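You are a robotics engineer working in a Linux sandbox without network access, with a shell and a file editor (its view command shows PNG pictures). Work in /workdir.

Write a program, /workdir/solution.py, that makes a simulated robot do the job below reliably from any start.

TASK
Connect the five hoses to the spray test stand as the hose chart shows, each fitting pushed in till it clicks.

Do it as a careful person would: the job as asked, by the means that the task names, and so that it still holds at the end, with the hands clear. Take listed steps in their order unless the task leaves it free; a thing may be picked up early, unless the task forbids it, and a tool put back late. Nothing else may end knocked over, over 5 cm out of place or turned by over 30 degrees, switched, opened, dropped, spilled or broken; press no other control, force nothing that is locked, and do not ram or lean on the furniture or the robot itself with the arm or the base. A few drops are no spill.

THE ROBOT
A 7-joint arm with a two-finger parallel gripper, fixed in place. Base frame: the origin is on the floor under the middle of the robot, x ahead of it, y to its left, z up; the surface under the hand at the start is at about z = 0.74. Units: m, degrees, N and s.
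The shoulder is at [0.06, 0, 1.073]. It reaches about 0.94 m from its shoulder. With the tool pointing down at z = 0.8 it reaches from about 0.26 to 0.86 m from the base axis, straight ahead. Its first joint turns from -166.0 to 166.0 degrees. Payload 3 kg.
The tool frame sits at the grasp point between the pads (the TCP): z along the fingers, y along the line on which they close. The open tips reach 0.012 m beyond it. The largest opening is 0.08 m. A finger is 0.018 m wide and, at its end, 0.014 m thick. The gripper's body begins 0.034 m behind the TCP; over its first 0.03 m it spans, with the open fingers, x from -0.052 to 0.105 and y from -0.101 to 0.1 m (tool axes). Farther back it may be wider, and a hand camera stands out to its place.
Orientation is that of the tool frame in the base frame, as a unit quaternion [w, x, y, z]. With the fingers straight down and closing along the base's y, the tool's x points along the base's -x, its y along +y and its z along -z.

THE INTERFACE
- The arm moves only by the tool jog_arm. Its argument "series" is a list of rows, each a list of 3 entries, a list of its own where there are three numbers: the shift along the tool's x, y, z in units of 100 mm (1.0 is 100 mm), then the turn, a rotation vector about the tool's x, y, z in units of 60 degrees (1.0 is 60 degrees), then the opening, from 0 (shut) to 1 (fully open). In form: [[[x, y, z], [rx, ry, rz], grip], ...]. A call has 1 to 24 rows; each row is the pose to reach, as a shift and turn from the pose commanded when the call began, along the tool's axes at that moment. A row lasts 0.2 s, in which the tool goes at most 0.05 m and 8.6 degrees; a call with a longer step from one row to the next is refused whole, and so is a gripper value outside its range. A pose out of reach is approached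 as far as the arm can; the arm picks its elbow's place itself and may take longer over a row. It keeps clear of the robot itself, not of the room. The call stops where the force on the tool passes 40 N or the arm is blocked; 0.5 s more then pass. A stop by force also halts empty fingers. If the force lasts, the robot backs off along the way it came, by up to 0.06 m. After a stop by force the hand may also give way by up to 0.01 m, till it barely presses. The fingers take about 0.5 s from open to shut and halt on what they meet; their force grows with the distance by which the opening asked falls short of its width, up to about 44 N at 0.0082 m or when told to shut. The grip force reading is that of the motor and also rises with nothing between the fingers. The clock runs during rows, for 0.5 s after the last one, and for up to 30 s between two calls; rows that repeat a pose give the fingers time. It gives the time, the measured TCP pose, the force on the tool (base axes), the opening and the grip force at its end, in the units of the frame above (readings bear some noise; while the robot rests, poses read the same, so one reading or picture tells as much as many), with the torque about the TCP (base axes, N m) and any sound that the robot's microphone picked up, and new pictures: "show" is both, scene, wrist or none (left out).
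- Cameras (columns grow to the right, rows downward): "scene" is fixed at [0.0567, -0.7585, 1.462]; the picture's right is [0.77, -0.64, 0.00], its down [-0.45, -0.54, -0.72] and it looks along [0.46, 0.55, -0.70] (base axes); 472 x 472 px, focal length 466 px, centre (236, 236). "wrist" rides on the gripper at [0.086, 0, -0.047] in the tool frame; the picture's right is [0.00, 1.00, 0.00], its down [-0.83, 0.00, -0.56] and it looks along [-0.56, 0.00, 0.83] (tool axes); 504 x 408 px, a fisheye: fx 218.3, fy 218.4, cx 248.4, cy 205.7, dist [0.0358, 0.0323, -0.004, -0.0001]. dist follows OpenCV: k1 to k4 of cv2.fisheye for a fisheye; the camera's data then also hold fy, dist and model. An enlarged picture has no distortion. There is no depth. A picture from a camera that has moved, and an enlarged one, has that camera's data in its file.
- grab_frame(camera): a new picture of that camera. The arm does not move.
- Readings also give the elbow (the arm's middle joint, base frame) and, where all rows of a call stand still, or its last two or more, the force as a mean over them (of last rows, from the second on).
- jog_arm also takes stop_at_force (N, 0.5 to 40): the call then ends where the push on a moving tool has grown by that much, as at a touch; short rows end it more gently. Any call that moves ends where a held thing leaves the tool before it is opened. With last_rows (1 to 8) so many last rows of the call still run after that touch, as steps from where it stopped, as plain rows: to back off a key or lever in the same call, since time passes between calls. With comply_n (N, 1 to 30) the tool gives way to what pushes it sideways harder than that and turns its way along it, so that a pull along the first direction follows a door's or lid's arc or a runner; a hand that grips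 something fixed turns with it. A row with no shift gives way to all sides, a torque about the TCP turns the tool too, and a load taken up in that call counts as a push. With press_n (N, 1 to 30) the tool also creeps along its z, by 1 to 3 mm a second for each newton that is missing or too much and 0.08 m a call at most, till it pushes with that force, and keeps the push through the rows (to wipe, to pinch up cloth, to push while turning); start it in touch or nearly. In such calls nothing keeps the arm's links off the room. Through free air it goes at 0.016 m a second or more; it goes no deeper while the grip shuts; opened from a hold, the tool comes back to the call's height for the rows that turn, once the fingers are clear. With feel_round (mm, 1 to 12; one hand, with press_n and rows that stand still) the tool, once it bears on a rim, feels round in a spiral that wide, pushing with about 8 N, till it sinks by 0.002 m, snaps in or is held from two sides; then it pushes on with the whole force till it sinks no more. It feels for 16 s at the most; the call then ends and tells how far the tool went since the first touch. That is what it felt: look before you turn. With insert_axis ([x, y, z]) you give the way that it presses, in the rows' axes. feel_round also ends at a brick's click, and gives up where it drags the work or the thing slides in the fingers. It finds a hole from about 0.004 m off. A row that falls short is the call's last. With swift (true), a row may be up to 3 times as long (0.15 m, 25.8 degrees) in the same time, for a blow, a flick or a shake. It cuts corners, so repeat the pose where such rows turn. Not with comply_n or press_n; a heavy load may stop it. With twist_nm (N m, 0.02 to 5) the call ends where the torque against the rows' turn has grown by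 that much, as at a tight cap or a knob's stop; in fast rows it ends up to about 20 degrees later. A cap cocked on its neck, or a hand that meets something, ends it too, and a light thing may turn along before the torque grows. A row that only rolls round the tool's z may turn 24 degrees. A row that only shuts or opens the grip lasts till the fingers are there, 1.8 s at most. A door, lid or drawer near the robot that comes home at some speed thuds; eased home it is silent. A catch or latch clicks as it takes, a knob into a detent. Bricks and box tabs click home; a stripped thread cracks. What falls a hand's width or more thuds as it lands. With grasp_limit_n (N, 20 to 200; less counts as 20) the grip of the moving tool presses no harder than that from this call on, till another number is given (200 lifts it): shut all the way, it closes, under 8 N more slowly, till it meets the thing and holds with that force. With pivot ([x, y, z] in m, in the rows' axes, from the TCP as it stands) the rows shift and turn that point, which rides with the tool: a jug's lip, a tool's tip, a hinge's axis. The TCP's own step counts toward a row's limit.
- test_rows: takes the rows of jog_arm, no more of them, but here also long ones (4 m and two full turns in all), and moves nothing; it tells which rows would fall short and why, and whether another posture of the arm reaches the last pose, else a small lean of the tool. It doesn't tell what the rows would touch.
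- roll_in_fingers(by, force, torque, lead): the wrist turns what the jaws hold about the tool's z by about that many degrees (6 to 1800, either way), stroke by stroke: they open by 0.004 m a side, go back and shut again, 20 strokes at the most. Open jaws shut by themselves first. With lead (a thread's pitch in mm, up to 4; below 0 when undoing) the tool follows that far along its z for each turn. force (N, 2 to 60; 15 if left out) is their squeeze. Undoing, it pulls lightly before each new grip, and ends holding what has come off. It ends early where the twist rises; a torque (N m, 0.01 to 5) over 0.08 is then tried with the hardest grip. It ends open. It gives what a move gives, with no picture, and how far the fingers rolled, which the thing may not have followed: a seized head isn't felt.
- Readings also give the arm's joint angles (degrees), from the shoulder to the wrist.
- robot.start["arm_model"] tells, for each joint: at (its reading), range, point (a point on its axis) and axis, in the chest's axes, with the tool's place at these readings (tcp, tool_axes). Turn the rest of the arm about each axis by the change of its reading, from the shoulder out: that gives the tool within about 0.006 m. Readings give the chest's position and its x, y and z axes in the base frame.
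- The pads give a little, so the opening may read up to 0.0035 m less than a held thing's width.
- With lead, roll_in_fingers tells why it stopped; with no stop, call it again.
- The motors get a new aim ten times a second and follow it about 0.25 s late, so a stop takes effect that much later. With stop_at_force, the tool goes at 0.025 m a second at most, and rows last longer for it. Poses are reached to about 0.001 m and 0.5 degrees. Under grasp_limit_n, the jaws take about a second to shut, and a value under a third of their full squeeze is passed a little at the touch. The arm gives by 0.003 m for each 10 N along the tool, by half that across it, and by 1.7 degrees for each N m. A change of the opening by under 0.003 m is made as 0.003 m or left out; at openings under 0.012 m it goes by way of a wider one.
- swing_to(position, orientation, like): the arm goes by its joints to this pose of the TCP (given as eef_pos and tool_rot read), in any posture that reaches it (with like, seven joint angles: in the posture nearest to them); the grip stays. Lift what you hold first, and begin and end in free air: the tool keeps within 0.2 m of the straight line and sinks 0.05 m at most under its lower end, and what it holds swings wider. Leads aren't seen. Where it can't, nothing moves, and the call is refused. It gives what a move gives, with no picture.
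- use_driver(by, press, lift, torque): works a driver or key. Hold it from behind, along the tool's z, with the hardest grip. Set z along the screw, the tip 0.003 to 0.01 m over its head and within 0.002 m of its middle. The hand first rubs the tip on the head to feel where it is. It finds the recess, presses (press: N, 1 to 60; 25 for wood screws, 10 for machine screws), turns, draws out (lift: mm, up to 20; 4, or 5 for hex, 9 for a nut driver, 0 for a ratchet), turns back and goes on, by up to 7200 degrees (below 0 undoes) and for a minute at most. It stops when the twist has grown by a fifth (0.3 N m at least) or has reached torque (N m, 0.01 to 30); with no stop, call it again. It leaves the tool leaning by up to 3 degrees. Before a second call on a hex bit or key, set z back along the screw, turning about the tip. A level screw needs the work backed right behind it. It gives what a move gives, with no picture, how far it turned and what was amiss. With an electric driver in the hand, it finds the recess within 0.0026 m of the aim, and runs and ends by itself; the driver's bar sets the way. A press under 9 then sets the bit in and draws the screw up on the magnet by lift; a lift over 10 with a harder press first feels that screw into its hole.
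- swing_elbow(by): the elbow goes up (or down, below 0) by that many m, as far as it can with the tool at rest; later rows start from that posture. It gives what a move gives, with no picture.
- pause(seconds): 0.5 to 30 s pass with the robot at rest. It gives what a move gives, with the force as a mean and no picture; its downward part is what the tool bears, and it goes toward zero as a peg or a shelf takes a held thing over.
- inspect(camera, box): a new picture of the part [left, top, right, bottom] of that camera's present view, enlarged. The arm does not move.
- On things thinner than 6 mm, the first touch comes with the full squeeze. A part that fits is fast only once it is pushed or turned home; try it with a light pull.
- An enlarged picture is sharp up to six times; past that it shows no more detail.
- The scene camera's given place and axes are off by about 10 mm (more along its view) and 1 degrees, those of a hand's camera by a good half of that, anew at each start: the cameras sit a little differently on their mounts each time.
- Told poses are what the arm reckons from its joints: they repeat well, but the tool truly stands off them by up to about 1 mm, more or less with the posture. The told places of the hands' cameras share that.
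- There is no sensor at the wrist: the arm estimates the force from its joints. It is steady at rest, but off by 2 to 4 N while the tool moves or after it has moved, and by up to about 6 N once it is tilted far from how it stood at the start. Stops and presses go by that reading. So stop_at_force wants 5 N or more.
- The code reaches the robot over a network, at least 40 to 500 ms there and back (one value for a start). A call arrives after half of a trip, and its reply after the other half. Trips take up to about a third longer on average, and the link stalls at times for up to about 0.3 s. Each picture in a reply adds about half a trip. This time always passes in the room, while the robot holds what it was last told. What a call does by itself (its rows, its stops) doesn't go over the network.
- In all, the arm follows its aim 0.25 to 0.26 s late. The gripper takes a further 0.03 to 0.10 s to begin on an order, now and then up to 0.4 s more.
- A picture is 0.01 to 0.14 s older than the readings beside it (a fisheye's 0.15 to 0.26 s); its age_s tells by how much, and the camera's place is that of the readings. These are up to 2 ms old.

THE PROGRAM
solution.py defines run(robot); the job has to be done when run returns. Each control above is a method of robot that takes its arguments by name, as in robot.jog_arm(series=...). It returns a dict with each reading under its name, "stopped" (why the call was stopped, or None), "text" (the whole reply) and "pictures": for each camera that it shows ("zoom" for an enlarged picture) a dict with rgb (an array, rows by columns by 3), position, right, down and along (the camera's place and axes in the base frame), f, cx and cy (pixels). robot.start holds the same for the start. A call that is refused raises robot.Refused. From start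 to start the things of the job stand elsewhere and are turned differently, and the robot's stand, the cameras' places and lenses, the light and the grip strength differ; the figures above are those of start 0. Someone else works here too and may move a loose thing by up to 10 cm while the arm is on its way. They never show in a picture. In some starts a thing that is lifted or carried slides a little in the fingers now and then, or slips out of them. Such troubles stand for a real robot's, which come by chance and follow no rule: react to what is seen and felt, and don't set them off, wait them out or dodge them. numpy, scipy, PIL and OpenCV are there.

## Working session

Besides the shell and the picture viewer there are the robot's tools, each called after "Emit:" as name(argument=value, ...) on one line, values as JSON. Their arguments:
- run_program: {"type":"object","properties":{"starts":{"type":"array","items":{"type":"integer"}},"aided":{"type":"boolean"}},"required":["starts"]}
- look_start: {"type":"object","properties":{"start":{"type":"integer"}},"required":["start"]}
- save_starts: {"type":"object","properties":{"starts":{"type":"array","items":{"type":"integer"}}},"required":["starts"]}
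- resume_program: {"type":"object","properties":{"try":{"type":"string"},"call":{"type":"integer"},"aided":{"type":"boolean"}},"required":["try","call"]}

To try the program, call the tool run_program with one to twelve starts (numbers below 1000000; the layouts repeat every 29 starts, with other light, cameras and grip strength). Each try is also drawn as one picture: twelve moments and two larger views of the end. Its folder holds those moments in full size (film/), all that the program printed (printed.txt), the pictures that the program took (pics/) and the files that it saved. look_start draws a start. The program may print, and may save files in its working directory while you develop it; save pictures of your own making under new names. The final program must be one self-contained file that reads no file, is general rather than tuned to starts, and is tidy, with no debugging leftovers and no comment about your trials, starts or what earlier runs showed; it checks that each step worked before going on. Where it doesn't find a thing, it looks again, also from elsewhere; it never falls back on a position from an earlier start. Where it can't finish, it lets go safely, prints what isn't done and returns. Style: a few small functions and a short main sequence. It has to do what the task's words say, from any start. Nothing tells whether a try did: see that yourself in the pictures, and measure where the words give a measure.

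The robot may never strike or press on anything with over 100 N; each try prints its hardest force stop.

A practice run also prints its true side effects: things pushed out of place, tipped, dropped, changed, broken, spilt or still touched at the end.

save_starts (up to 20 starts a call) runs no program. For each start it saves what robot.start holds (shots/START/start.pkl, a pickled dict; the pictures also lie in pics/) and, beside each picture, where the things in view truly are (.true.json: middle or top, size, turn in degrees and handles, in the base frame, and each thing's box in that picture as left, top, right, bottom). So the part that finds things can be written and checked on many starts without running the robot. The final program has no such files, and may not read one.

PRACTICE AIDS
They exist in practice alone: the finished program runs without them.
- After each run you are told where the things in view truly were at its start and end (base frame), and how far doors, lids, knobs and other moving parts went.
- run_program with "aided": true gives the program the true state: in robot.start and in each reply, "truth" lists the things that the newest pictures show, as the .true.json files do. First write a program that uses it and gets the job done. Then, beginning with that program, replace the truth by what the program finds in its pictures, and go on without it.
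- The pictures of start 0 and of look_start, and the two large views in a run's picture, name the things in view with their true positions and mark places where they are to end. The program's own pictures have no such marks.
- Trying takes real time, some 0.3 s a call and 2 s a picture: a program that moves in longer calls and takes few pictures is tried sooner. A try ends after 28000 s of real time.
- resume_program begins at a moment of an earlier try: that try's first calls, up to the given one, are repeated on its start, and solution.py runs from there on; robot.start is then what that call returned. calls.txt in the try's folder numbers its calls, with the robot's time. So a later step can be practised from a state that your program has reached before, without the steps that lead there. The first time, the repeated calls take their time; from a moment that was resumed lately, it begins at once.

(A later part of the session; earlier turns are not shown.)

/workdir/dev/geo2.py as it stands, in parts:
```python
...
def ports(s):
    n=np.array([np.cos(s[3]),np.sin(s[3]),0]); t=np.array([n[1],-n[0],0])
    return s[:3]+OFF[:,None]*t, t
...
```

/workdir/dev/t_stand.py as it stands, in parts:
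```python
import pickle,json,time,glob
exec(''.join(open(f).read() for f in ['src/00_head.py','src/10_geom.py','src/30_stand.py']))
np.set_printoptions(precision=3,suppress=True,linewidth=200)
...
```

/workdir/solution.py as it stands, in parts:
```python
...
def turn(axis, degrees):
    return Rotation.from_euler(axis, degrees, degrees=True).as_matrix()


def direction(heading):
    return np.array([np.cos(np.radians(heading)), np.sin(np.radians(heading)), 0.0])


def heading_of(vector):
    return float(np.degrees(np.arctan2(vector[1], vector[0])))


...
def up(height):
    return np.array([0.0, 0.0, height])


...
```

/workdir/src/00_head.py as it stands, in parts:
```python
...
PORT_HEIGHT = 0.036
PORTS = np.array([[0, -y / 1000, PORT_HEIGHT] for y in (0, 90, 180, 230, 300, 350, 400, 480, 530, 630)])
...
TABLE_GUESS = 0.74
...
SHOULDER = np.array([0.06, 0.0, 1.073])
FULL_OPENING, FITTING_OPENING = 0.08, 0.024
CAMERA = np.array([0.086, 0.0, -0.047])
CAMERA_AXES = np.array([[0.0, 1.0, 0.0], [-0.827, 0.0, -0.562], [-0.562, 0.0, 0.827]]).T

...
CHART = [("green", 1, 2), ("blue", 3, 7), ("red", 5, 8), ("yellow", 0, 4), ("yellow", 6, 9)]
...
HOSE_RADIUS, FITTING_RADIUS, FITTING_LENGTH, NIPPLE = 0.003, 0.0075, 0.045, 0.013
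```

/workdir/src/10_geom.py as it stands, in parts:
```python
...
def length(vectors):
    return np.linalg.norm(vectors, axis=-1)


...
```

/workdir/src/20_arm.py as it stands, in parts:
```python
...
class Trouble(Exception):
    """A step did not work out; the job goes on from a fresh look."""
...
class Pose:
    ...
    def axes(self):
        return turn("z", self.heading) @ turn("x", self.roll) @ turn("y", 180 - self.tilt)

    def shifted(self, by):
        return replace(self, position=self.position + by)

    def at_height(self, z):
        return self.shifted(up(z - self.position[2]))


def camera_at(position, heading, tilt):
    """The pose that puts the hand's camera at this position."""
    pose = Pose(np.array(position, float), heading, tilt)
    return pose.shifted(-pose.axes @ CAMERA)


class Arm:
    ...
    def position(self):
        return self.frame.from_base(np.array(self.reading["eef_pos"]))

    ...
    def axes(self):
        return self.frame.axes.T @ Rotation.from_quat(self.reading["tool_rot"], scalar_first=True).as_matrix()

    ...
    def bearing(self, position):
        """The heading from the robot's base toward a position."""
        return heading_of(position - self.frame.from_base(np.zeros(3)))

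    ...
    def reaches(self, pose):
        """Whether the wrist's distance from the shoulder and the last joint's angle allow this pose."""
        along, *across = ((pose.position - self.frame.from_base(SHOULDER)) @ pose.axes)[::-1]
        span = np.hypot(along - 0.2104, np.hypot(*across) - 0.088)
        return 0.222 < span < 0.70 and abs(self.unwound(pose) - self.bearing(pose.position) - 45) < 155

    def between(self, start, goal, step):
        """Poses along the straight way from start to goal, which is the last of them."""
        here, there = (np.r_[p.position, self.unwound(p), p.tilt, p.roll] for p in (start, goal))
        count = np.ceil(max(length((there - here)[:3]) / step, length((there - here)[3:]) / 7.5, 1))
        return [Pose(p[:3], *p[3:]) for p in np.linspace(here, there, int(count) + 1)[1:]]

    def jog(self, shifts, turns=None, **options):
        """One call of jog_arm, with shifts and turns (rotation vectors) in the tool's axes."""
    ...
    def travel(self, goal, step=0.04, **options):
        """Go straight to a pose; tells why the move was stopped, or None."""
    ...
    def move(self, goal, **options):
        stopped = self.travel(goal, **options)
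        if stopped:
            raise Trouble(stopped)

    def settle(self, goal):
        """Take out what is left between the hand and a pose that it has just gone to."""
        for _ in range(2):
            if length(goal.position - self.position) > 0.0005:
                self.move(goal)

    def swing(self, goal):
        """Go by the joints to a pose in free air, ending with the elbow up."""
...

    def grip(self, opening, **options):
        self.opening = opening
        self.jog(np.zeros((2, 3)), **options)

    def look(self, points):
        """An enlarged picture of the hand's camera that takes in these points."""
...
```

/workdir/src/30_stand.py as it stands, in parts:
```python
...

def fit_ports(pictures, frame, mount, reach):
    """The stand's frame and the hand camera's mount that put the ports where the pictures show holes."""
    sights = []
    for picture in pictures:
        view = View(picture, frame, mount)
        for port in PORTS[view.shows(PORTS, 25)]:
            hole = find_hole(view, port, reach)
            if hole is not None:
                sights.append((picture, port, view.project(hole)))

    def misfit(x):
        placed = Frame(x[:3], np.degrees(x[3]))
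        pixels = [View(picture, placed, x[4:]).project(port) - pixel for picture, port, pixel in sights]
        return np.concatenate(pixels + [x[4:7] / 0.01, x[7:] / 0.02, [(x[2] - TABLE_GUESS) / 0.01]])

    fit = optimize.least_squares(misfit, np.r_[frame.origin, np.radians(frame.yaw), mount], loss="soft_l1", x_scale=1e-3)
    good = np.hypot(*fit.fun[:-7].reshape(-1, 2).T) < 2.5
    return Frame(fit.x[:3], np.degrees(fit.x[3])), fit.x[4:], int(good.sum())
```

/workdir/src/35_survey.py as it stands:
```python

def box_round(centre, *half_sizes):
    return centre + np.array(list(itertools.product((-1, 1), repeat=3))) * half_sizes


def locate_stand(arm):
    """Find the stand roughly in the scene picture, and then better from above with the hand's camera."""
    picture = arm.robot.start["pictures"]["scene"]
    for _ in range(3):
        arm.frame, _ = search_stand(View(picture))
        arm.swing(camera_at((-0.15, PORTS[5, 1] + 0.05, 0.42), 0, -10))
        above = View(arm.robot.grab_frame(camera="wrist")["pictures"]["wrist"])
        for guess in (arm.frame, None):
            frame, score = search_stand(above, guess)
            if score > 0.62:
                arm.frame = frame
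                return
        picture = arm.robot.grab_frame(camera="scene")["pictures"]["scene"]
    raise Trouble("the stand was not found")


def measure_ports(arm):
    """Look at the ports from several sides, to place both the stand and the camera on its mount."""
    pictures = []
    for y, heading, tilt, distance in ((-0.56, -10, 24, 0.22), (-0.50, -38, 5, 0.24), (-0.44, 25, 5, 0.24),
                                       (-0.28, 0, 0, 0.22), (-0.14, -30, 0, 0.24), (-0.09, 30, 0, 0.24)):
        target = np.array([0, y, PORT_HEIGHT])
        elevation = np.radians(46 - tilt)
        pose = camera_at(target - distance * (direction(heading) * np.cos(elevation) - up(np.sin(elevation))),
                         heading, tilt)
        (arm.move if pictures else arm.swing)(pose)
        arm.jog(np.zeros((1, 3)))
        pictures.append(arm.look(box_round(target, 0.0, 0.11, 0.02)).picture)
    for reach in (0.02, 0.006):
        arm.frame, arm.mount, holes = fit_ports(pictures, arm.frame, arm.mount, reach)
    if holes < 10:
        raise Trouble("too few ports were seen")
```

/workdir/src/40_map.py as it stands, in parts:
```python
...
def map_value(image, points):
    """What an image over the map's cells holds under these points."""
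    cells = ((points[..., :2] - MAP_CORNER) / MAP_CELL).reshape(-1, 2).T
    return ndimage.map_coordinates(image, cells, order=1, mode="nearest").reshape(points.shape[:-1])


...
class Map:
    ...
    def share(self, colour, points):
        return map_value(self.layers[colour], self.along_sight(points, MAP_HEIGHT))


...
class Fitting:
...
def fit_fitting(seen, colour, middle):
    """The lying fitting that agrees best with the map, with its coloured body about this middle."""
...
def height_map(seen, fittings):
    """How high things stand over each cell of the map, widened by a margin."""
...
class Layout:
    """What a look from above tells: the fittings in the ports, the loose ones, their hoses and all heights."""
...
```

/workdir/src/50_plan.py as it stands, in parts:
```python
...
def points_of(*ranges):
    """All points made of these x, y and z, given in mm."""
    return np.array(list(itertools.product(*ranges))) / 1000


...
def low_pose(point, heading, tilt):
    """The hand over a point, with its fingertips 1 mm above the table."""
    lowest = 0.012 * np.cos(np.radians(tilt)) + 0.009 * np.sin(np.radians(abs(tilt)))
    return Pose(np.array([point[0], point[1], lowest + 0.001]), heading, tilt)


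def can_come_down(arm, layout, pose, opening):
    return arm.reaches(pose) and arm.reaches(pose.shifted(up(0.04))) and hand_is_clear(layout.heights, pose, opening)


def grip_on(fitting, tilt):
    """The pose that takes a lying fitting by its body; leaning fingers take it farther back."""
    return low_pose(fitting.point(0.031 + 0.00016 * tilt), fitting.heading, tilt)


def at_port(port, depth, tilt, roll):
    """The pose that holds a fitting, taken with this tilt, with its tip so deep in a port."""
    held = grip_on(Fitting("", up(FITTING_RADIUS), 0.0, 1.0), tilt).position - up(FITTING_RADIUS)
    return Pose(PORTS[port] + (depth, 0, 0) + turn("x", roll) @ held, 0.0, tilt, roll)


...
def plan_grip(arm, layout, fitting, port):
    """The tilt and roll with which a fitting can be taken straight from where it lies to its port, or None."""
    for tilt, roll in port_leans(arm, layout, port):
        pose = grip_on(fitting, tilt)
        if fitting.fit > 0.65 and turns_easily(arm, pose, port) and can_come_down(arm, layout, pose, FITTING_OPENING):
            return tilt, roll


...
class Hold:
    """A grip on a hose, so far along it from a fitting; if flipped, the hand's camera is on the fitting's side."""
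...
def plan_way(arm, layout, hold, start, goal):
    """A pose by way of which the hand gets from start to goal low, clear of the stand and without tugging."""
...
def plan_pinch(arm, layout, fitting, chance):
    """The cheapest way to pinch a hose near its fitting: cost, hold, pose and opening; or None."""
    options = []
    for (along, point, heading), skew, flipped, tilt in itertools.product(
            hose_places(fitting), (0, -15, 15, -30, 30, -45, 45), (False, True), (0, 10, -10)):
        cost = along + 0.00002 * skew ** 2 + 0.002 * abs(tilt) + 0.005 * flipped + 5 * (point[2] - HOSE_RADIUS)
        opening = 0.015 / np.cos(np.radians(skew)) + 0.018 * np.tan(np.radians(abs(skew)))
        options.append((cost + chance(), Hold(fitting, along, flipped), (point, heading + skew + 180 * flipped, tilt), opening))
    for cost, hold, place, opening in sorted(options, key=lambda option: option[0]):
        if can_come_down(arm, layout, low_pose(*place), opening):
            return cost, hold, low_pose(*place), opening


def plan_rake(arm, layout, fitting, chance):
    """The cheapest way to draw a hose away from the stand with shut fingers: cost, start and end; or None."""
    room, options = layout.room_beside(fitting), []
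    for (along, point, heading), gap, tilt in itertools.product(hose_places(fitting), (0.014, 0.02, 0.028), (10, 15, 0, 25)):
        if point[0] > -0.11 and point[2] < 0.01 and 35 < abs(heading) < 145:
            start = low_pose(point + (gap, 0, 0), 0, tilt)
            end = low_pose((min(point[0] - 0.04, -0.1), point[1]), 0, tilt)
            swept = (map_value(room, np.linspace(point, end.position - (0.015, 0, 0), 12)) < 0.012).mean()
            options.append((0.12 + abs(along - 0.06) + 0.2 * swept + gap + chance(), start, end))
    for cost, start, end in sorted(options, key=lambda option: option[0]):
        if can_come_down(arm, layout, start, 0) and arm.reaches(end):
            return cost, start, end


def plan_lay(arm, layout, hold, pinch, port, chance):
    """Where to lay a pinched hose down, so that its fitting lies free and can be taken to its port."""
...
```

View /workdir/tmp/a.png

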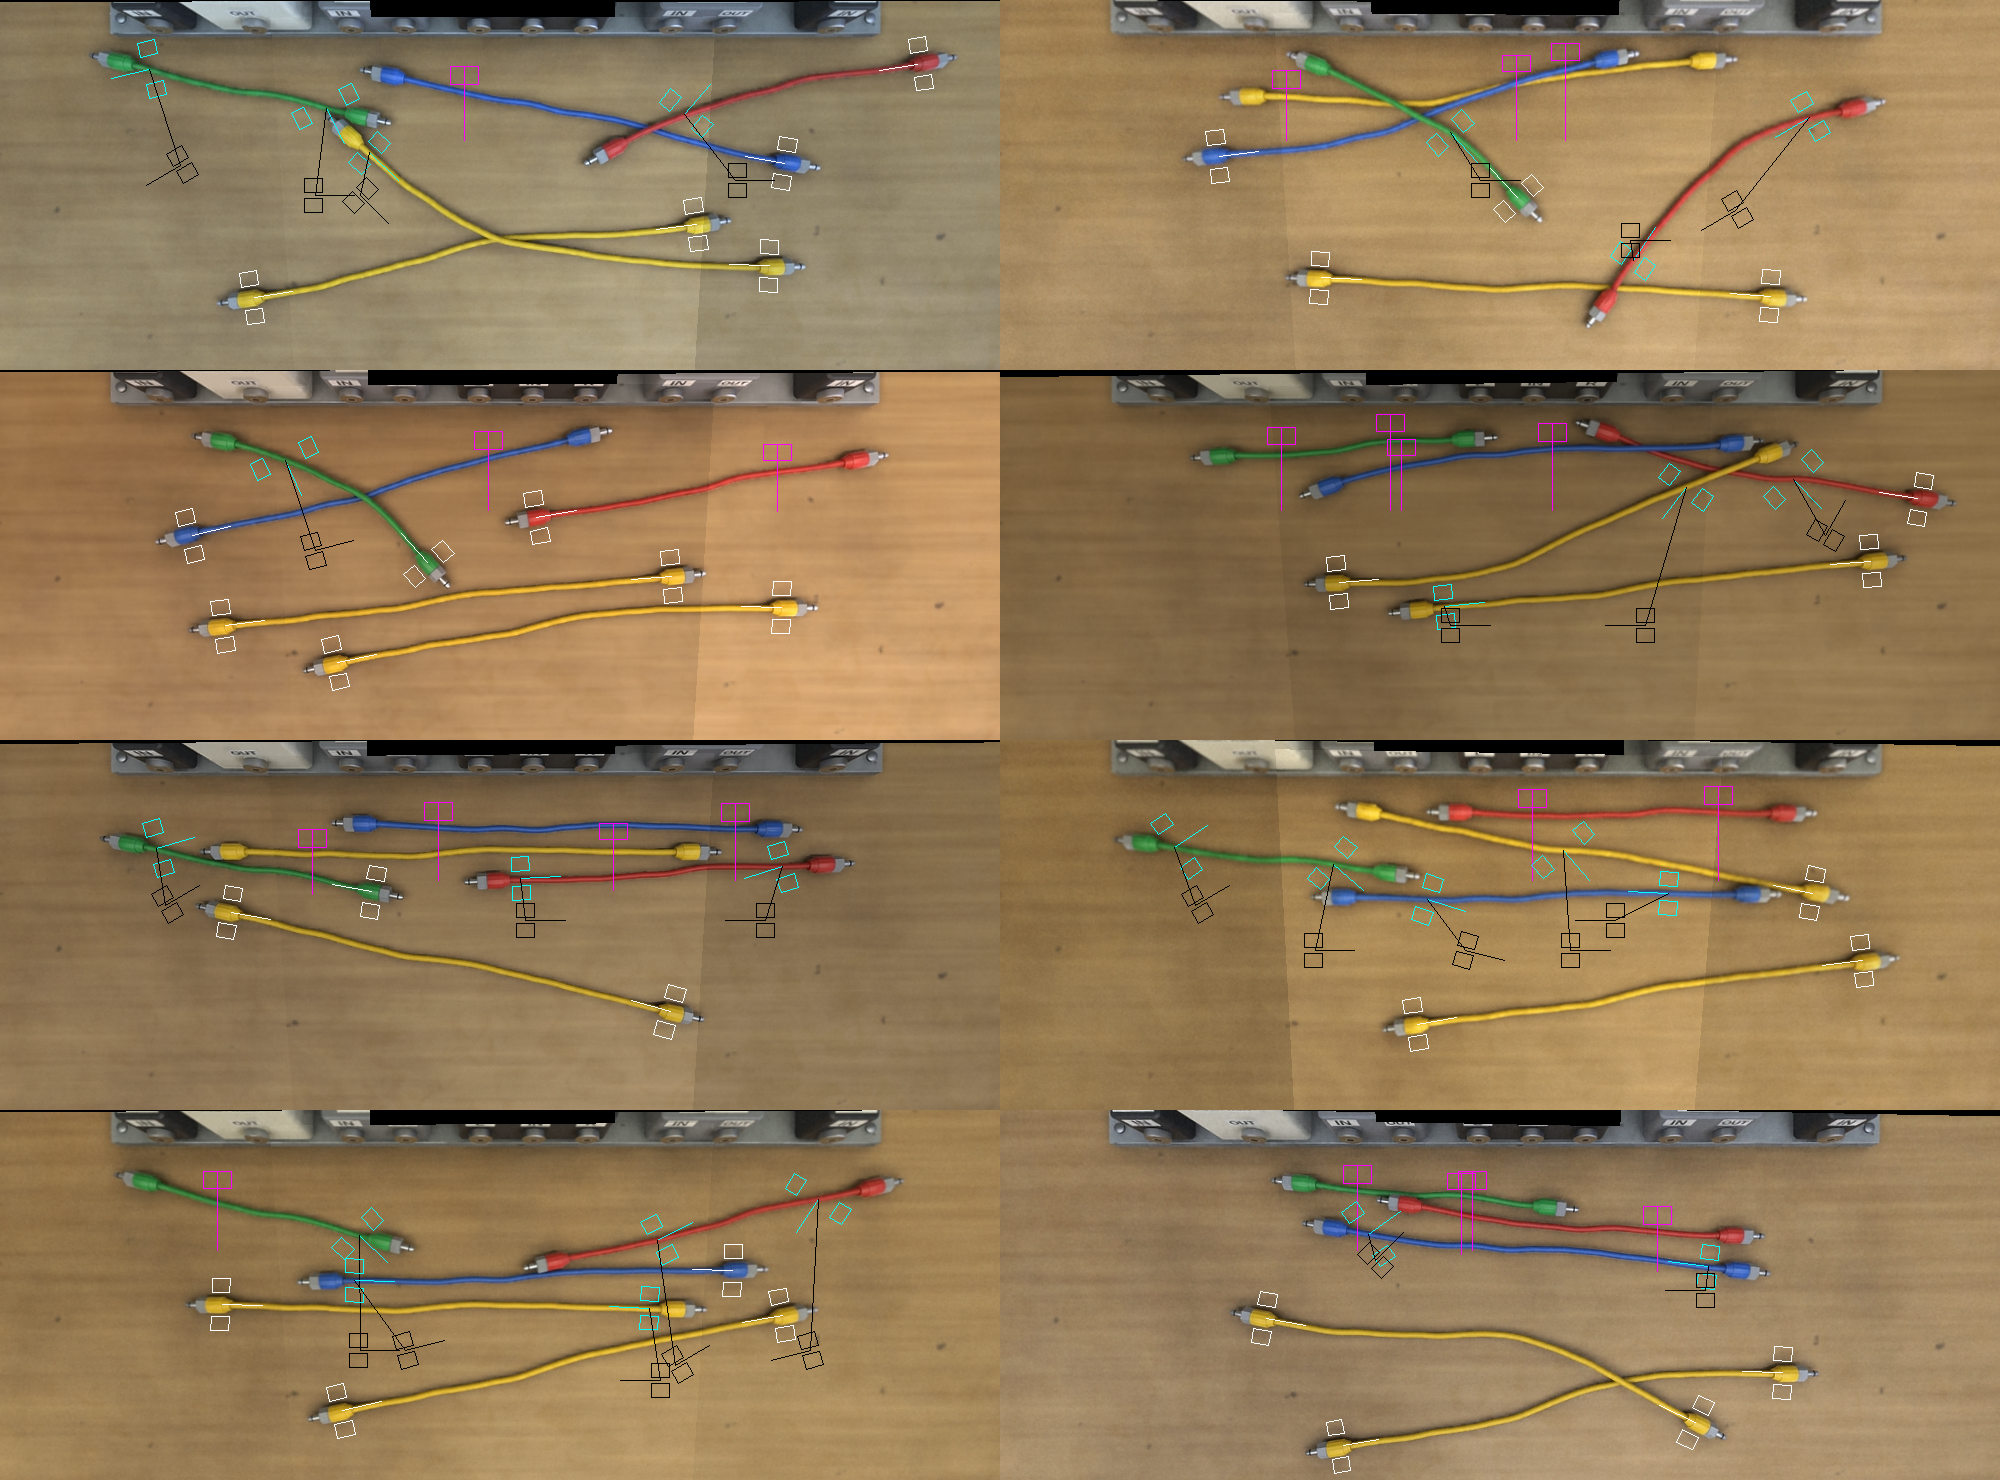

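```bash
cd /workdir && git init -q 2>/dev/null; mv src/35_survey.py src/55_survey.py && python - <<'E'
p='src/55_survey.py'; s=open(p).read()
a=s.index('def box_round'); b=s.index('def locate_stand')
s='\n\n# ---------------------------------------------------------------- looking\n\n'+s[a:]
a=s.index('def measure_ports')
s=s[:a]+'''def look_at_ports(arm):
    """Pictures of the ports from several sides."""
    pictures = []
    for y, heading, tilt, distance in ((-0.56, -10, 24, 0.22), (-0.50, -38, 5, 0.24), (-0.44, 25, 5, 0.24),
                                       (-0.28, 0, 0, 0.22), (-0.14, -30, 0, 0.24), (-0.09, 30, 0, 0.24)):
        target = np.array([0, y, PORT_HEIGHT])
        elevation = np.radians(46 - tilt)
        pose = camera_at(target - distance * (direction(heading) * np.cos(elevation) - up(np.sin(elevation))),
                         heading, tilt)
        (arm.move if pictures else arm.swing)(pose)
        arm.rest()
        pictures.append(arm.look(box_round(target, 0.0, 0.11, 0.02)).picture)
    return pictures


def look_at_table(arm, aside=0.0):
    rise(arm)
    arm.swing(camera_at((-0.16, PORTS[9, 1] / 2 + aside, 0.52), 0, -25))
    arm.rest()
    return Map([arm.look(box_round((-0.17, y, 0), 0.21, 0.2, 0)) for y in (0.03, -0.66, -0.315)])


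def look_closely(arm, pose):
    """Go over a pose, and map what lies round it."""
    arm.swing(arm.within_reach(pose.at_height(CLEAR_HEIGHT)))
    arm.rest()
    return Map([arm.look(box_round(pose.position * (1, 1, 0), 0.07, 0.07, 0))])


def feel_table(arm):
    """The table's height in the base frame, felt with shut fingers at a bare spot."""
    room = cv2.distanceTransform(np.uint8(height_map(look_at_table(arm), []) == 0), cv2.DIST_L2, 5)
    spots = [low_pose(p, 0, 0) for p in points_of(range(-270, -70, 20), range(-700, 100, 20))]
    spot = max((s for s in spots if arm.reaches(s) and arm.reaches(s.at_height(CLEAR_HEIGHT))),
               key=lambda s: min(map_value(room, s.position), 60) - 20 * abs(s.position[1] - PORTS[5, 1]))
    arm.swing(spot.at_height(CLEAR_HEIGHT))
    arm.opening = 0.0
    arm.move(spot.shifted(up(0.02)))
    if not arm.travel(spot.shifted(up(-0.012)), step=0.0015, stop_at_force=6):
        raise Trouble("the table was not felt")
    return arm.frame.origin[2] + arm.position[2] - (spot.position[2] - TIP_GAP)


def survey(arm):
    """Place the stand and the hand's camera well enough to hit the ports."""
    locate_stand(arm)
    pictures = look_at_ports(arm)
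    arm.frame, arm.mount, _ = fit_ports(pictures, arm.frame, arm.mount, 0.02)
    arm.frame, arm.mount, holes = fit_ports(pictures, arm.frame, arm.mount, 0.006)
    if holes < 10:
        raise Trouble("too few ports were seen")
    arm.frame, arm.mount, _ = fit_ports(pictures, arm.frame, arm.mount, 0.006, table=feel_table(arm))
'''
open(p,'w').write(s)

p='src/30_stand.py'; s=open(p).read()
s=s.replace("def fit_ports(pictures, frame, mount, reach):","def fit_ports(pictures, frame, mount, reach, table=None):")
s=s.replace("[(x[2] - TABLE_GUESS) / 0.01]]","[(x[2] - table) / 0.0001 if table else (x[2] - TABLE_GUESS) / 0.01]]")
s=s.replace('loss="soft_l1", x_scale=1e-3)','loss="soft_l1", x_scale=1e-3)')
open(p,'w').write(s)

p='src/00_head.py'; s=open(p).read()
s=s.replace("FULL_OPENING, FITTING_OPENING = 0.08, 0.024\n","FULL_OPENING, FITTING_OPENING = 0.08, 0.024\nTIP_GAP, CLEAR_HEIGHT = 0.001, 0.17\n")
open(p,'w').write(s)
p='src/50_plan.py'; s=open(p).read()
s=s.replace("lowest + 0.001]","lowest + TIP_GAP]").replace("with its fingertips 1 mm above the table","with its fingertips just above the table")
open(p,'w').write(s)
p='src/20_arm.py'; s=open(p).read()
s=s.replace("0.222 < span < 0.70","0.222 < span < 0.705")
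s=s.replace('''    def between(''','''    def within_reach(self, pose):
        """The pose itself, or else the nearest one farther from or nearer to the robot that the arm reaches."""
        shifts = sorted(np.arange(-0.1, 0.101, 0.01), key=abs)
        options = [pose.shifted(shift * direction(self.bearing(pose.position))) for shift in shifts]
        return next(filter(self.reaches, options), pose)

    def between(''')
s=s.replace('''    def grip(self, opening, **options):
        self.opening = opening
        self.jog(np.zeros((2, 3)), **options)
''','''    def rest(self):
        self.jog(np.zeros((1, 3)))

    def grip(self, opening, **options):
        self.opening = opening
        self.jog(np.zeros((2, 3)), **options)
''')
open(p,'w').write(s)
E
cat > src/60_act.py <<'E'


# ---------------------------------------------------------------- handling hoses

def rise(arm):
    """Straight up out of the hoses, and on to a height from which the arm can swing."""
    for z in (0.08, CLEAR_HEIGHT):
        if arm.position[2] < z - 0.005:
            arm.move(arm.within_reach(arm.pose.at_height(z)))


def come_down(arm, pose, opening):
    """Lower the fingers till they touch the table, and ease off to the pose."""
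    arm.opening = opening
    arm.move(pose.shifted(up(0.04)))
    arm.move(pose.shifted(up(0.017)), step=0.012)
    touched = arm.travel(pose.shifted(up(-0.006)), step=0.002, stop_at_force=6)
    if not touched or arm.position[2] > pose.position[2] + 0.0015:
        raise Trouble("the fingers did not come down on the table")
    arm.move(pose.at_height(arm.position[2] + TIP_GAP))


def close_on(arm, thickness, force):
    arm.grip(0.0, grasp_limit_n=force)
    check_hold(arm, thickness)


def check_hold(arm, thickness):
    if not thickness - 0.0035 < arm.width < thickness + 0.002:
        raise Trouble(f"the fingers stand {arm.width * 1000:.0f} mm apart")


def onto_hose(arm, colour, pose, point, heading):
    """A pose that was planned at a point of a hose, moved to where a close look shows that hose."""
    near = look_closely(arm, pose)
    shifts = np.arange(-0.005, 0.0051, 0.0005)[:, None] * direction(heading + 90)
    patch = points_of((-6, -3, 0, 3, 6), np.linspace(-3, 3, 7), [0]) @ turn("z", heading).T
    shares = near.share(colour, point + shifts[:, None] + patch).mean(1) - 10 * length(shifts)
    if shares.max() < 0.5:
        raise Trouble("the hose is no longer where it was")
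    return pose.shifted(shifts[shares.argmax()])


def carry(arm, layout, hold, goal, thickness):
    """Lift what the fingers hold and take it to goal, stopping if a plugged hose pulls taut."""
    lifted = arm.pose.shifted(up(0.03))
    via = plan_way(arm, layout, hold, lifted, goal)
    tethered = hold.fitting.mate and hold.fitting.mate.port is not None
    for pose in (lifted, via, goal):
        arm.move(pose, step=0.02, **({"stop_at_force": 14} if tethered else {}))
        check_hold(arm, thickness)


def set_down(arm, pose):
    arm.travel(pose.shifted(up(0.003)), step=0.005, stop_at_force=8)
    arm.grip(max(arm.width + 0.01, 0.016))


def rake(arm, fitting, point, heading, start, end):
    come_down(arm, onto_hose(arm, fitting.colour, start, point, heading), 0.0)
    arm.move(end.at_height(arm.position[2]), step=0.005, stop_at_force=12)
    arm.move(arm.pose.shifted((0.004, 0, 0.015)))


def lay_out(arm, layout, hold, point, heading, pinch, opening, goal):
    """Pinch a hose and lay its end down elsewhere, drawing it out straight as it comes down."""
    come_down(arm, onto_hose(arm, hold.fitting.colour, pinch, point, heading), opening)
    close_on(arm, 2 * HOSE_RADIUS, 20)
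    ahead = min(hold.along, 0.03) * direction(goal.heading + 180 * hold.flipped)
    carry(arm, layout, hold, goal.shifted(ahead + up(0.035)), 2 * HOSE_RADIUS)
    set_down(arm, goal)


def take(arm, fitting, tilt):
    near = look_closely(arm, grip_on(fitting, tilt))
    found = fit_fitting(near, fitting.colour, fitting.point(0.032))
    if found.fit < 0.65 or length(found.tip - fitting.tip) > 0.008:
        raise Trouble("the fitting is no longer where it was")
    come_down(arm, grip_on(found, tilt), FITTING_OPENING)
    close_on(arm, 2 * FITTING_RADIUS, 200)


def depth_in(arm, port, lean):
    return arm.position[0] - at_port(port, 0.0, *lean).position[0]


def enter_port(arm, port, lean):
    """Bring the held fitting's nipple into a port, feeling round for the hole if it meets the rim."""
    arm.move(at_port(port, -0.01, *lean), step=0.015)
    arm.settle(at_port(port, -0.01, *lean))
    if arm.travel(at_port(port, 0.005, *lean), step=0.0015, stop_at_force=7):
        arm.jog(np.zeros((4, 3)), press_n=9, feel_round=6, insert_axis=arm.axes[0].tolist())
    if depth_in(arm, port, lean) < 0.003:
        raise Trouble("the nipple did not find the hole")


def push_home(arm, port, lean):
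    """Push the held fitting in till it clicks."""
    for force in (28, 36):
        count = min(24, int((NIPPLE + 0.014 - depth_in(arm, port, lean)) / 0.001))
        stopped = arm.jog(np.outer(np.arange(1, count + 1) * 0.001, arm.axes[0]), stop_at_force=force)
        clicked = "snap" in str(arm.reading.get("heard")) or "click" in str(arm.reading.get("heard"))
        if not stopped:
            arm.jog([arm.axes[0] * min(arm.force[0], 0) / 3000])
        if clicked:
            return
    raise Trouble("the fitting did not click")


def leave_port(arm):
    arm.grip(FITTING_OPENING)
    arm.move(arm.pose.shifted((-0.006, 0, 0.035)), step=0.015)


def plug(arm, layout, fitting, port, lean):
    take(arm, fitting, lean[0])
    taken = arm.pose
    carry(arm, layout, Hold(fitting), at_port(port, -0.01, *lean).shifted(up(0.032)), 2 * FITTING_RADIUS)
    try:
        enter_port(arm, port, lean)
        push_home(arm, port, lean)
    except Trouble:
        if arm.width > FITTING_RADIUS:
            arm.move(arm.pose.shifted((-0.03, 0, 0)), step=0.005)
            carry(arm, layout, Hold(fitting), taken.shifted(up(0.03)), 2 * FITTING_RADIUS)
            set_down(arm, taken)
        raise
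    leave_port(arm)


def let_go(arm):
    """After a setback: lower what the fingers still hold, open them and rise."""
    if arm.opening == 0 and arm.width > 0.002:
        set_down(arm, low_pose(arm.position, arm.pose.heading, arm.pose.tilt))
    rise(arm)
E
cat > src/70_main.py <<'E'


# ---------------------------------------------------------------- the job

def next_ends(layout):
    """The loose fittings of the hose to work on, each with its port; a hose that is half done comes first."""
    for colour, *ports in CHART:
        for done, port in (ports, ports[::-1]):
            if done in layout.plugged and port not in layout.plugged:
                return [(far_end(layout.plugged[done]), port)]
    open_hoses = [hose for hose in CHART if hose[1] not in layout.plugged]
    loose = [fitting for fitting in layout.loose if any(fitting.colour == hose[0] for hose in open_hoses)]
    if not loose:
        raise Trouble("a hose was not found")
    first = max(loose, key=lambda fitting: np.percentile(fitting.hose[:, 0], 75))
    choices = [hose for hose in open_hoses if hose[0] == first.colour]
    is_left = all(first.hose[:, 1].mean() > other.hose[:, 1].mean() for other in loose
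                  if other.colour == first.colour and other not in (first, first.mate))
    ends = sorted((first, far_end(first)), key=lambda fitting: -fitting.tip[1])
    return list(zip(ends, choices[0 if is_left else -1][1:]))


def far_end(fitting):
    """The fitting's mate; where none was seen, a stand-in at the hose's end that is good only for pulling it out."""
    if fitting.mate:
        return fitting.mate
    heading = heading_of(fitting.hose[-1] - fitting.hose[-4])
    return Fitting(fitting.colour, fitting.hose[-1] + FITTING_LENGTH * direction(heading), heading, 0.0,
                   mate=fitting, hose=fitting.hose[::-1])


def work_on(arm, layout, ends, setbacks):
    """Plug one of these ends in if it can be gripped well; else bring one to where it can."""
    def chance(count=None):
        return RANDOM.uniform(0, 0.02 * setbacks, count)

    for fitting, port in ends:
        lean = plan_grip(arm, layout, fitting, port)
        if lean and setbacks % 4 != 3:
            return plug(arm, layout, fitting, port, lean)
    pinches = [(*plan, port) for fitting, port in ends if (plan := plan_pinch(arm, layout, fitting, chance))]
    rakes = [plan for fitting, _ in ends if (plan := plan_rake(arm, layout, fitting, chance))]
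    if not pinches + rakes:
        raise Trouble("the hose cannot be got at")
    best = min(pinches + rakes, key=lambda plan: plan[0])
    if any(best is plan for plan in rakes):
        return rake(arm, *best[1:])
    _, hold, point, heading, pinch, opening, port = best
    lay_out(arm, layout, hold, point, heading, pinch, opening, plan_lay(arm, layout, hold, pinch, port, chance))


RANDOM = np.random.default_rng(0)


def run(robot):
    arm = Arm(robot)
    survey(arm)
    setbacks, most = 0, 0
    for _ in range(40):
        layout = Layout(look_at_table(arm))
        if len(layout.plugged) == 10:
            return
        setbacks, most = (-1, len(layout.plugged)) if len(layout.plugged) > most else (setbacks, most)
        setbacks += 1
        if setbacks > 9:
            return
        try:
            work_on(arm, layout, next_ends(layout), max(setbacks - 1, 0))
        except Trouble as trouble:
            print("setback:", trouble)
            let_go(arm)
E
python - <<'E'
p='/workdir/src/50_plan.py'; s=open(p).read()
s=s.replace('''Hold(fitting, along, flipped), (point, heading + skew + 180 * flipped, tilt), opening))
    for cost, hold, place, opening in sorted(options, key=lambda option: option[0]):
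        if can_come_down(arm, layout, low_pose(*place), opening):
            return cost, hold, low_pose(*place), opening''','''Hold(fitting, along, flipped), point, heading,
                        low_pose(point, heading + skew + 180 * flipped, tilt), opening))
    for option in sorted(options, key=lambda option: option[0]):
        if can_come_down(arm, layout, *option[-2:]):
            return option''')
s=s.replace('''chance(), start, end))
    for cost, start, end in sorted(options, key=lambda option: option[0]):
        if can_come_down(arm, layout, start, 0) and arm.reaches(end):
            return cost, start, end''','''chance(), fitting, point, heading, start, end))
    for option in sorted(options, key=lambda option: option[0]):
        if can_come_down(arm, layout, option[-2], 0) and arm.reaches(option[-1]):
            return option''')
open(p,'w').write(s)
E
cat > dev/log.py <<'E'

# ---- development logging (not part of the final program)
import pickle, builtins, os
np.set_printoptions(precision=4, suppress=True, linewidth=200)
_LOG = open('log.txt', 'w'); _S = {'n': 0, 'arm': None, 'calls': 0}
def _log(*a):
    t = _S['arm'].reading['clock'] if _S['arm'] else 0
    builtins.print('%4d %5.0f' % (_S['calls'], t), *a, file=_LOG, flush=True)
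def print(*a): _log('PRINT', *a)
def _d(x):
    if isinstance(x, Fitting): return '%s(%d,%d,h%d,f%.2f%s)' % (x.colour, x.tip[0]*1e3, x.tip[1]*1e3, x.heading, x.fit, '' if x.mate_is_sure else ',UNSURE')
    if isinstance(x, Pose): return 'P(%.1f,%.1f,%.1f|%d,%d,%d)' % (*x.position*1e3, x.heading, x.tilt, x.roll)
    if isinstance(x, Hold): return 'H(%s,%d,%s)' % (_d(x.fitting), x.along*1e3, x.flipped)
    if isinstance(x, (Arm, Layout, np.ndarray, Map)): return ''
    if isinstance(x, float): return '%.3f' % x
    return str(x)
def _wrap(name, before=True, after=None):
    if name not in globals(): return
    f = globals()[name]
    def g(*a, **k):
        if before: _log(name, *filter(None, map(_d, a)))
        r = f(*a, **k)
        if after: after(r, *a)
        return r
    globals()[name] = g
class _Spy:
    def __init__(s, r): s._r = r; s.start = r.start; s.Refused = r.Refused
    def __getattr__(s, n):
        def call(**k):
            _S['calls'] += 1
            r = getattr(s._r, n)(**k)
            if r.get('stopped') or r.get('heard'):
                a = _S['arm']; old = a.reading; a.reading = r
                if 'eef_pos' in r: _log('    ', n, _d(a.pose), 'F', a.force.round(0), 'w%.1f' % (a.width*1e3), str(r.get('stopped'))[:60], r.get('heard') or '')
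                a.reading = old
            return r
        return call
_init = Arm.__init__
def _arm_init(self, robot): _init(self, _Spy(robot)); _S['arm'] = self
Arm.__init__ = _arm_init
_map = Map.__init__
def _map_init(self, views):
    _map(self, views); a = _S['arm']; _S['n'] += 1; self.n = _S['n']
    pickle.dump(dict(frame=(a.frame.origin, a.frame.yaw), mount=a.mount, tiles=[v.picture for v in views], call=_S['calls']), open('%s%03d.pkl' % ('map' if len(views) > 1 else 'near', _S['n']), 'wb'))
Map.__init__ = _map_init
_lay = Layout.__init__
def _lay_init(self, seen):
    _lay(self, seen)
    _log('LAYOUT', seen.n, 'plugged', ' '.join('%d%s%.1f' % (p, f.colour[0], f.tip[0]*1e3) for p, f in self.plugged.items()), 'loose', len(self.loose))
Layout.__init__ = _lay_init
for _n in ('plug', 'rake', 'lay_out', 'reseat', 'unplug', 'let_go'): _wrap(_n)
_wrap('survey', False, lambda r, a: _log('survey', a.frame.origin, '%.2f' % a.frame.yaw, a.mount))
_wrap('feel_table', False, lambda r, a: _log('table %.4f' % r, 'seen %.4f' % a.frame.origin[2]))
_wrap('close_on', False, lambda r, a, *k: _log('     closed w%.1f' % (a.width*1e3), _d(a.pose)))
_wrap('enter_port', False, lambda r, a, p, l: _log('     entered %.1f' % (depth_in(a, p, l)*1e3), (a.position - at_port(p, 0, *l).position)[1:]*1e3, a.reading['joint angles']))
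_wrap('push_home', False, lambda r, a, p, l: _log('     home %.1f' % (depth_in(a, p, l)*1e3)))
E
cat src/*.py dev/log.py > solution.py && python -c "import solution" && rm -f log.txt
```

```text
(no output)
```

Emit:
run_program(starts=[14,1])

```text
start 14: the program ran to its end; ended at 868 s after 519 calls; force stops 2, the hardest at 57 N; side effects: none; picture: runs/013_start14/film.png
truly, at the start (base frame, m): green hose middle [0.508, -0.116, 0.744]; green hose fitting middle [0.471, 0.009, 0.748], turned -130.0 degrees; green hose fitting middle [0.545, -0.241, 0.748], turned -131.0 degrees; blue hose middle [0.478, -0.282, 0.743]; blue hose fitting middle [0.428, -0.078, 0.748], turned -157.0 degrees; blue hose fitting middle [0.527, -0.487, 0.748], turned -158.0 degrees; red hose middle [0.452, -0.479, 0.743]; red hose fitting middle [0.467, -0.31, 0.748], turned -171.0 degrees; red hose fitting middle [0.437, -0.649, 0.748], turned -169.0 degrees; yellow hose middle [0.386, -0.221, 0.743]; yellow hose fitting middle [0.359, 0.013, 0.748], turned -168.0 degrees; yellow hose fitting middle [0.412, -0.455, 0.748], turned -168.0 degrees; yellow hose middle [0.331, -0.369, 0.743]; yellow hose fitting middle [0.283, -0.138, 0.748], turned -163.0 degrees; yellow hose fitting middle [0.379, -0.599, 0.748], turned -162.0 degrees
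truly, at the end (base frame, m): green hose middle [0.501, -0.102, 0.768]; green hose fitting middle [0.57, -0.06, 0.776], turned -81.0 degrees; green hose fitting middle [0.57, -0.15, 0.776], turned -92.0 degrees; blue hose middle [0.478, -0.323, 0.756]; blue hose fitting middle [0.57, -0.2, 0.776], turned -85.0 degrees; blue hose fitting middle [0.57, -0.45, 0.776], turned -92.0 degrees; red hose middle [0.491, -0.408, 0.758]; red hose fitting middle [0.57, -0.32, 0.776], turned 87.0 degrees; red hose fitting middle [0.57, -0.5, 0.776], turned -124.0 degrees; yellow hose middle [0.472, -0.118, 0.756]; yellow hose fitting middle [0.57, 0.03, 0.776], turned 47.0 degrees; yellow hose fitting middle [0.57, -0.27, 0.776], turned -99.0 degrees; yellow hose middle [0.459, -0.481, 0.756]; yellow hose fitting middle [0.57, -0.37, 0.776], turned -22.0 degrees; yellow hose fitting middle [0.57, -0.6, 0.776], turned -95.0 degrees

start 1: the program ran to its end; ended at 678 s after 400 calls; force stops 0; side effects: none; picture: runs/013_start1/film.png
truly, at the start (base frame, m): green hose middle [0.581, 0.068, 0.744]; green hose fitting middle [0.61, 0.195, 0.748], turned -147.0 degrees; green hose fitting middle [0.552, -0.059, 0.748], turned -173.0 degrees; blue hose middle [0.553, -0.279, 0.743]; blue hose fitting middle [0.596, -0.073, 0.748], turned 180.0 degrees; blue hose fitting middle [0.507, -0.484, 0.748], turned 179.0 degrees; red hose middle [0.575, -0.453, 0.746]; red hose fitting middle [0.517, -0.293, 0.749], turned -61.0 degrees; red hose fitting middle [0.609, -0.62, 0.748], turned -155.0 degrees; yellow hose middle [0.417, -0.163, 0.743]; yellow hose fitting middle [0.372, 0.067, 0.748], turned -166.0 degrees; yellow hose fitting middle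 [0.447, -0.396, 0.748], turned -163.0 degrees; yellow hose middle [0.438, -0.239, 0.745]; yellow hose fitting middle [0.54, -0.034, 0.748], turned 134.0 degrees; yellow hose fitting middle [0.405, -0.469, 0.748], turned 3.0 degrees
truly, at the end (base frame, m): green hose middle [0.55, -0.003, 0.768]; green hose fitting middle [0.62, 0.04, 0.776], turned -90.0 degrees; green hose fitting middle [0.62, -0.05, 0.776], turned -91.0 degrees; blue hose middle [0.528, -0.224, 0.757]; blue hose fitting middle [0.62, -0.1, 0.776], turned -83.0 degrees; blue hose fitting middle [0.62, -0.35, 0.776], turned 123.0 degrees; red hose middle [0.541, -0.309, 0.759]; red hose fitting middle [0.62, -0.22, 0.776], turned -88.0 degrees; red hose fitting middle [0.62, -0.4, 0.776], turned 167.0 degrees; yellow hose middle [0.523, -0.018, 0.756]; yellow hose fitting middle [0.62, 0.13, 0.776], turned 87.0 degrees; yellow hose fitting middle [0.62, -0.17, 0.776], turned -124.0 degrees; yellow hose middle [0.51, -0.38, 0.757]; yellow hose fitting middle [0.62, -0.27, 0.776], turned 90.0 degrees; yellow hose fitting middle [0.62, -0.5, 0.776], turned 91.0 degrees
```

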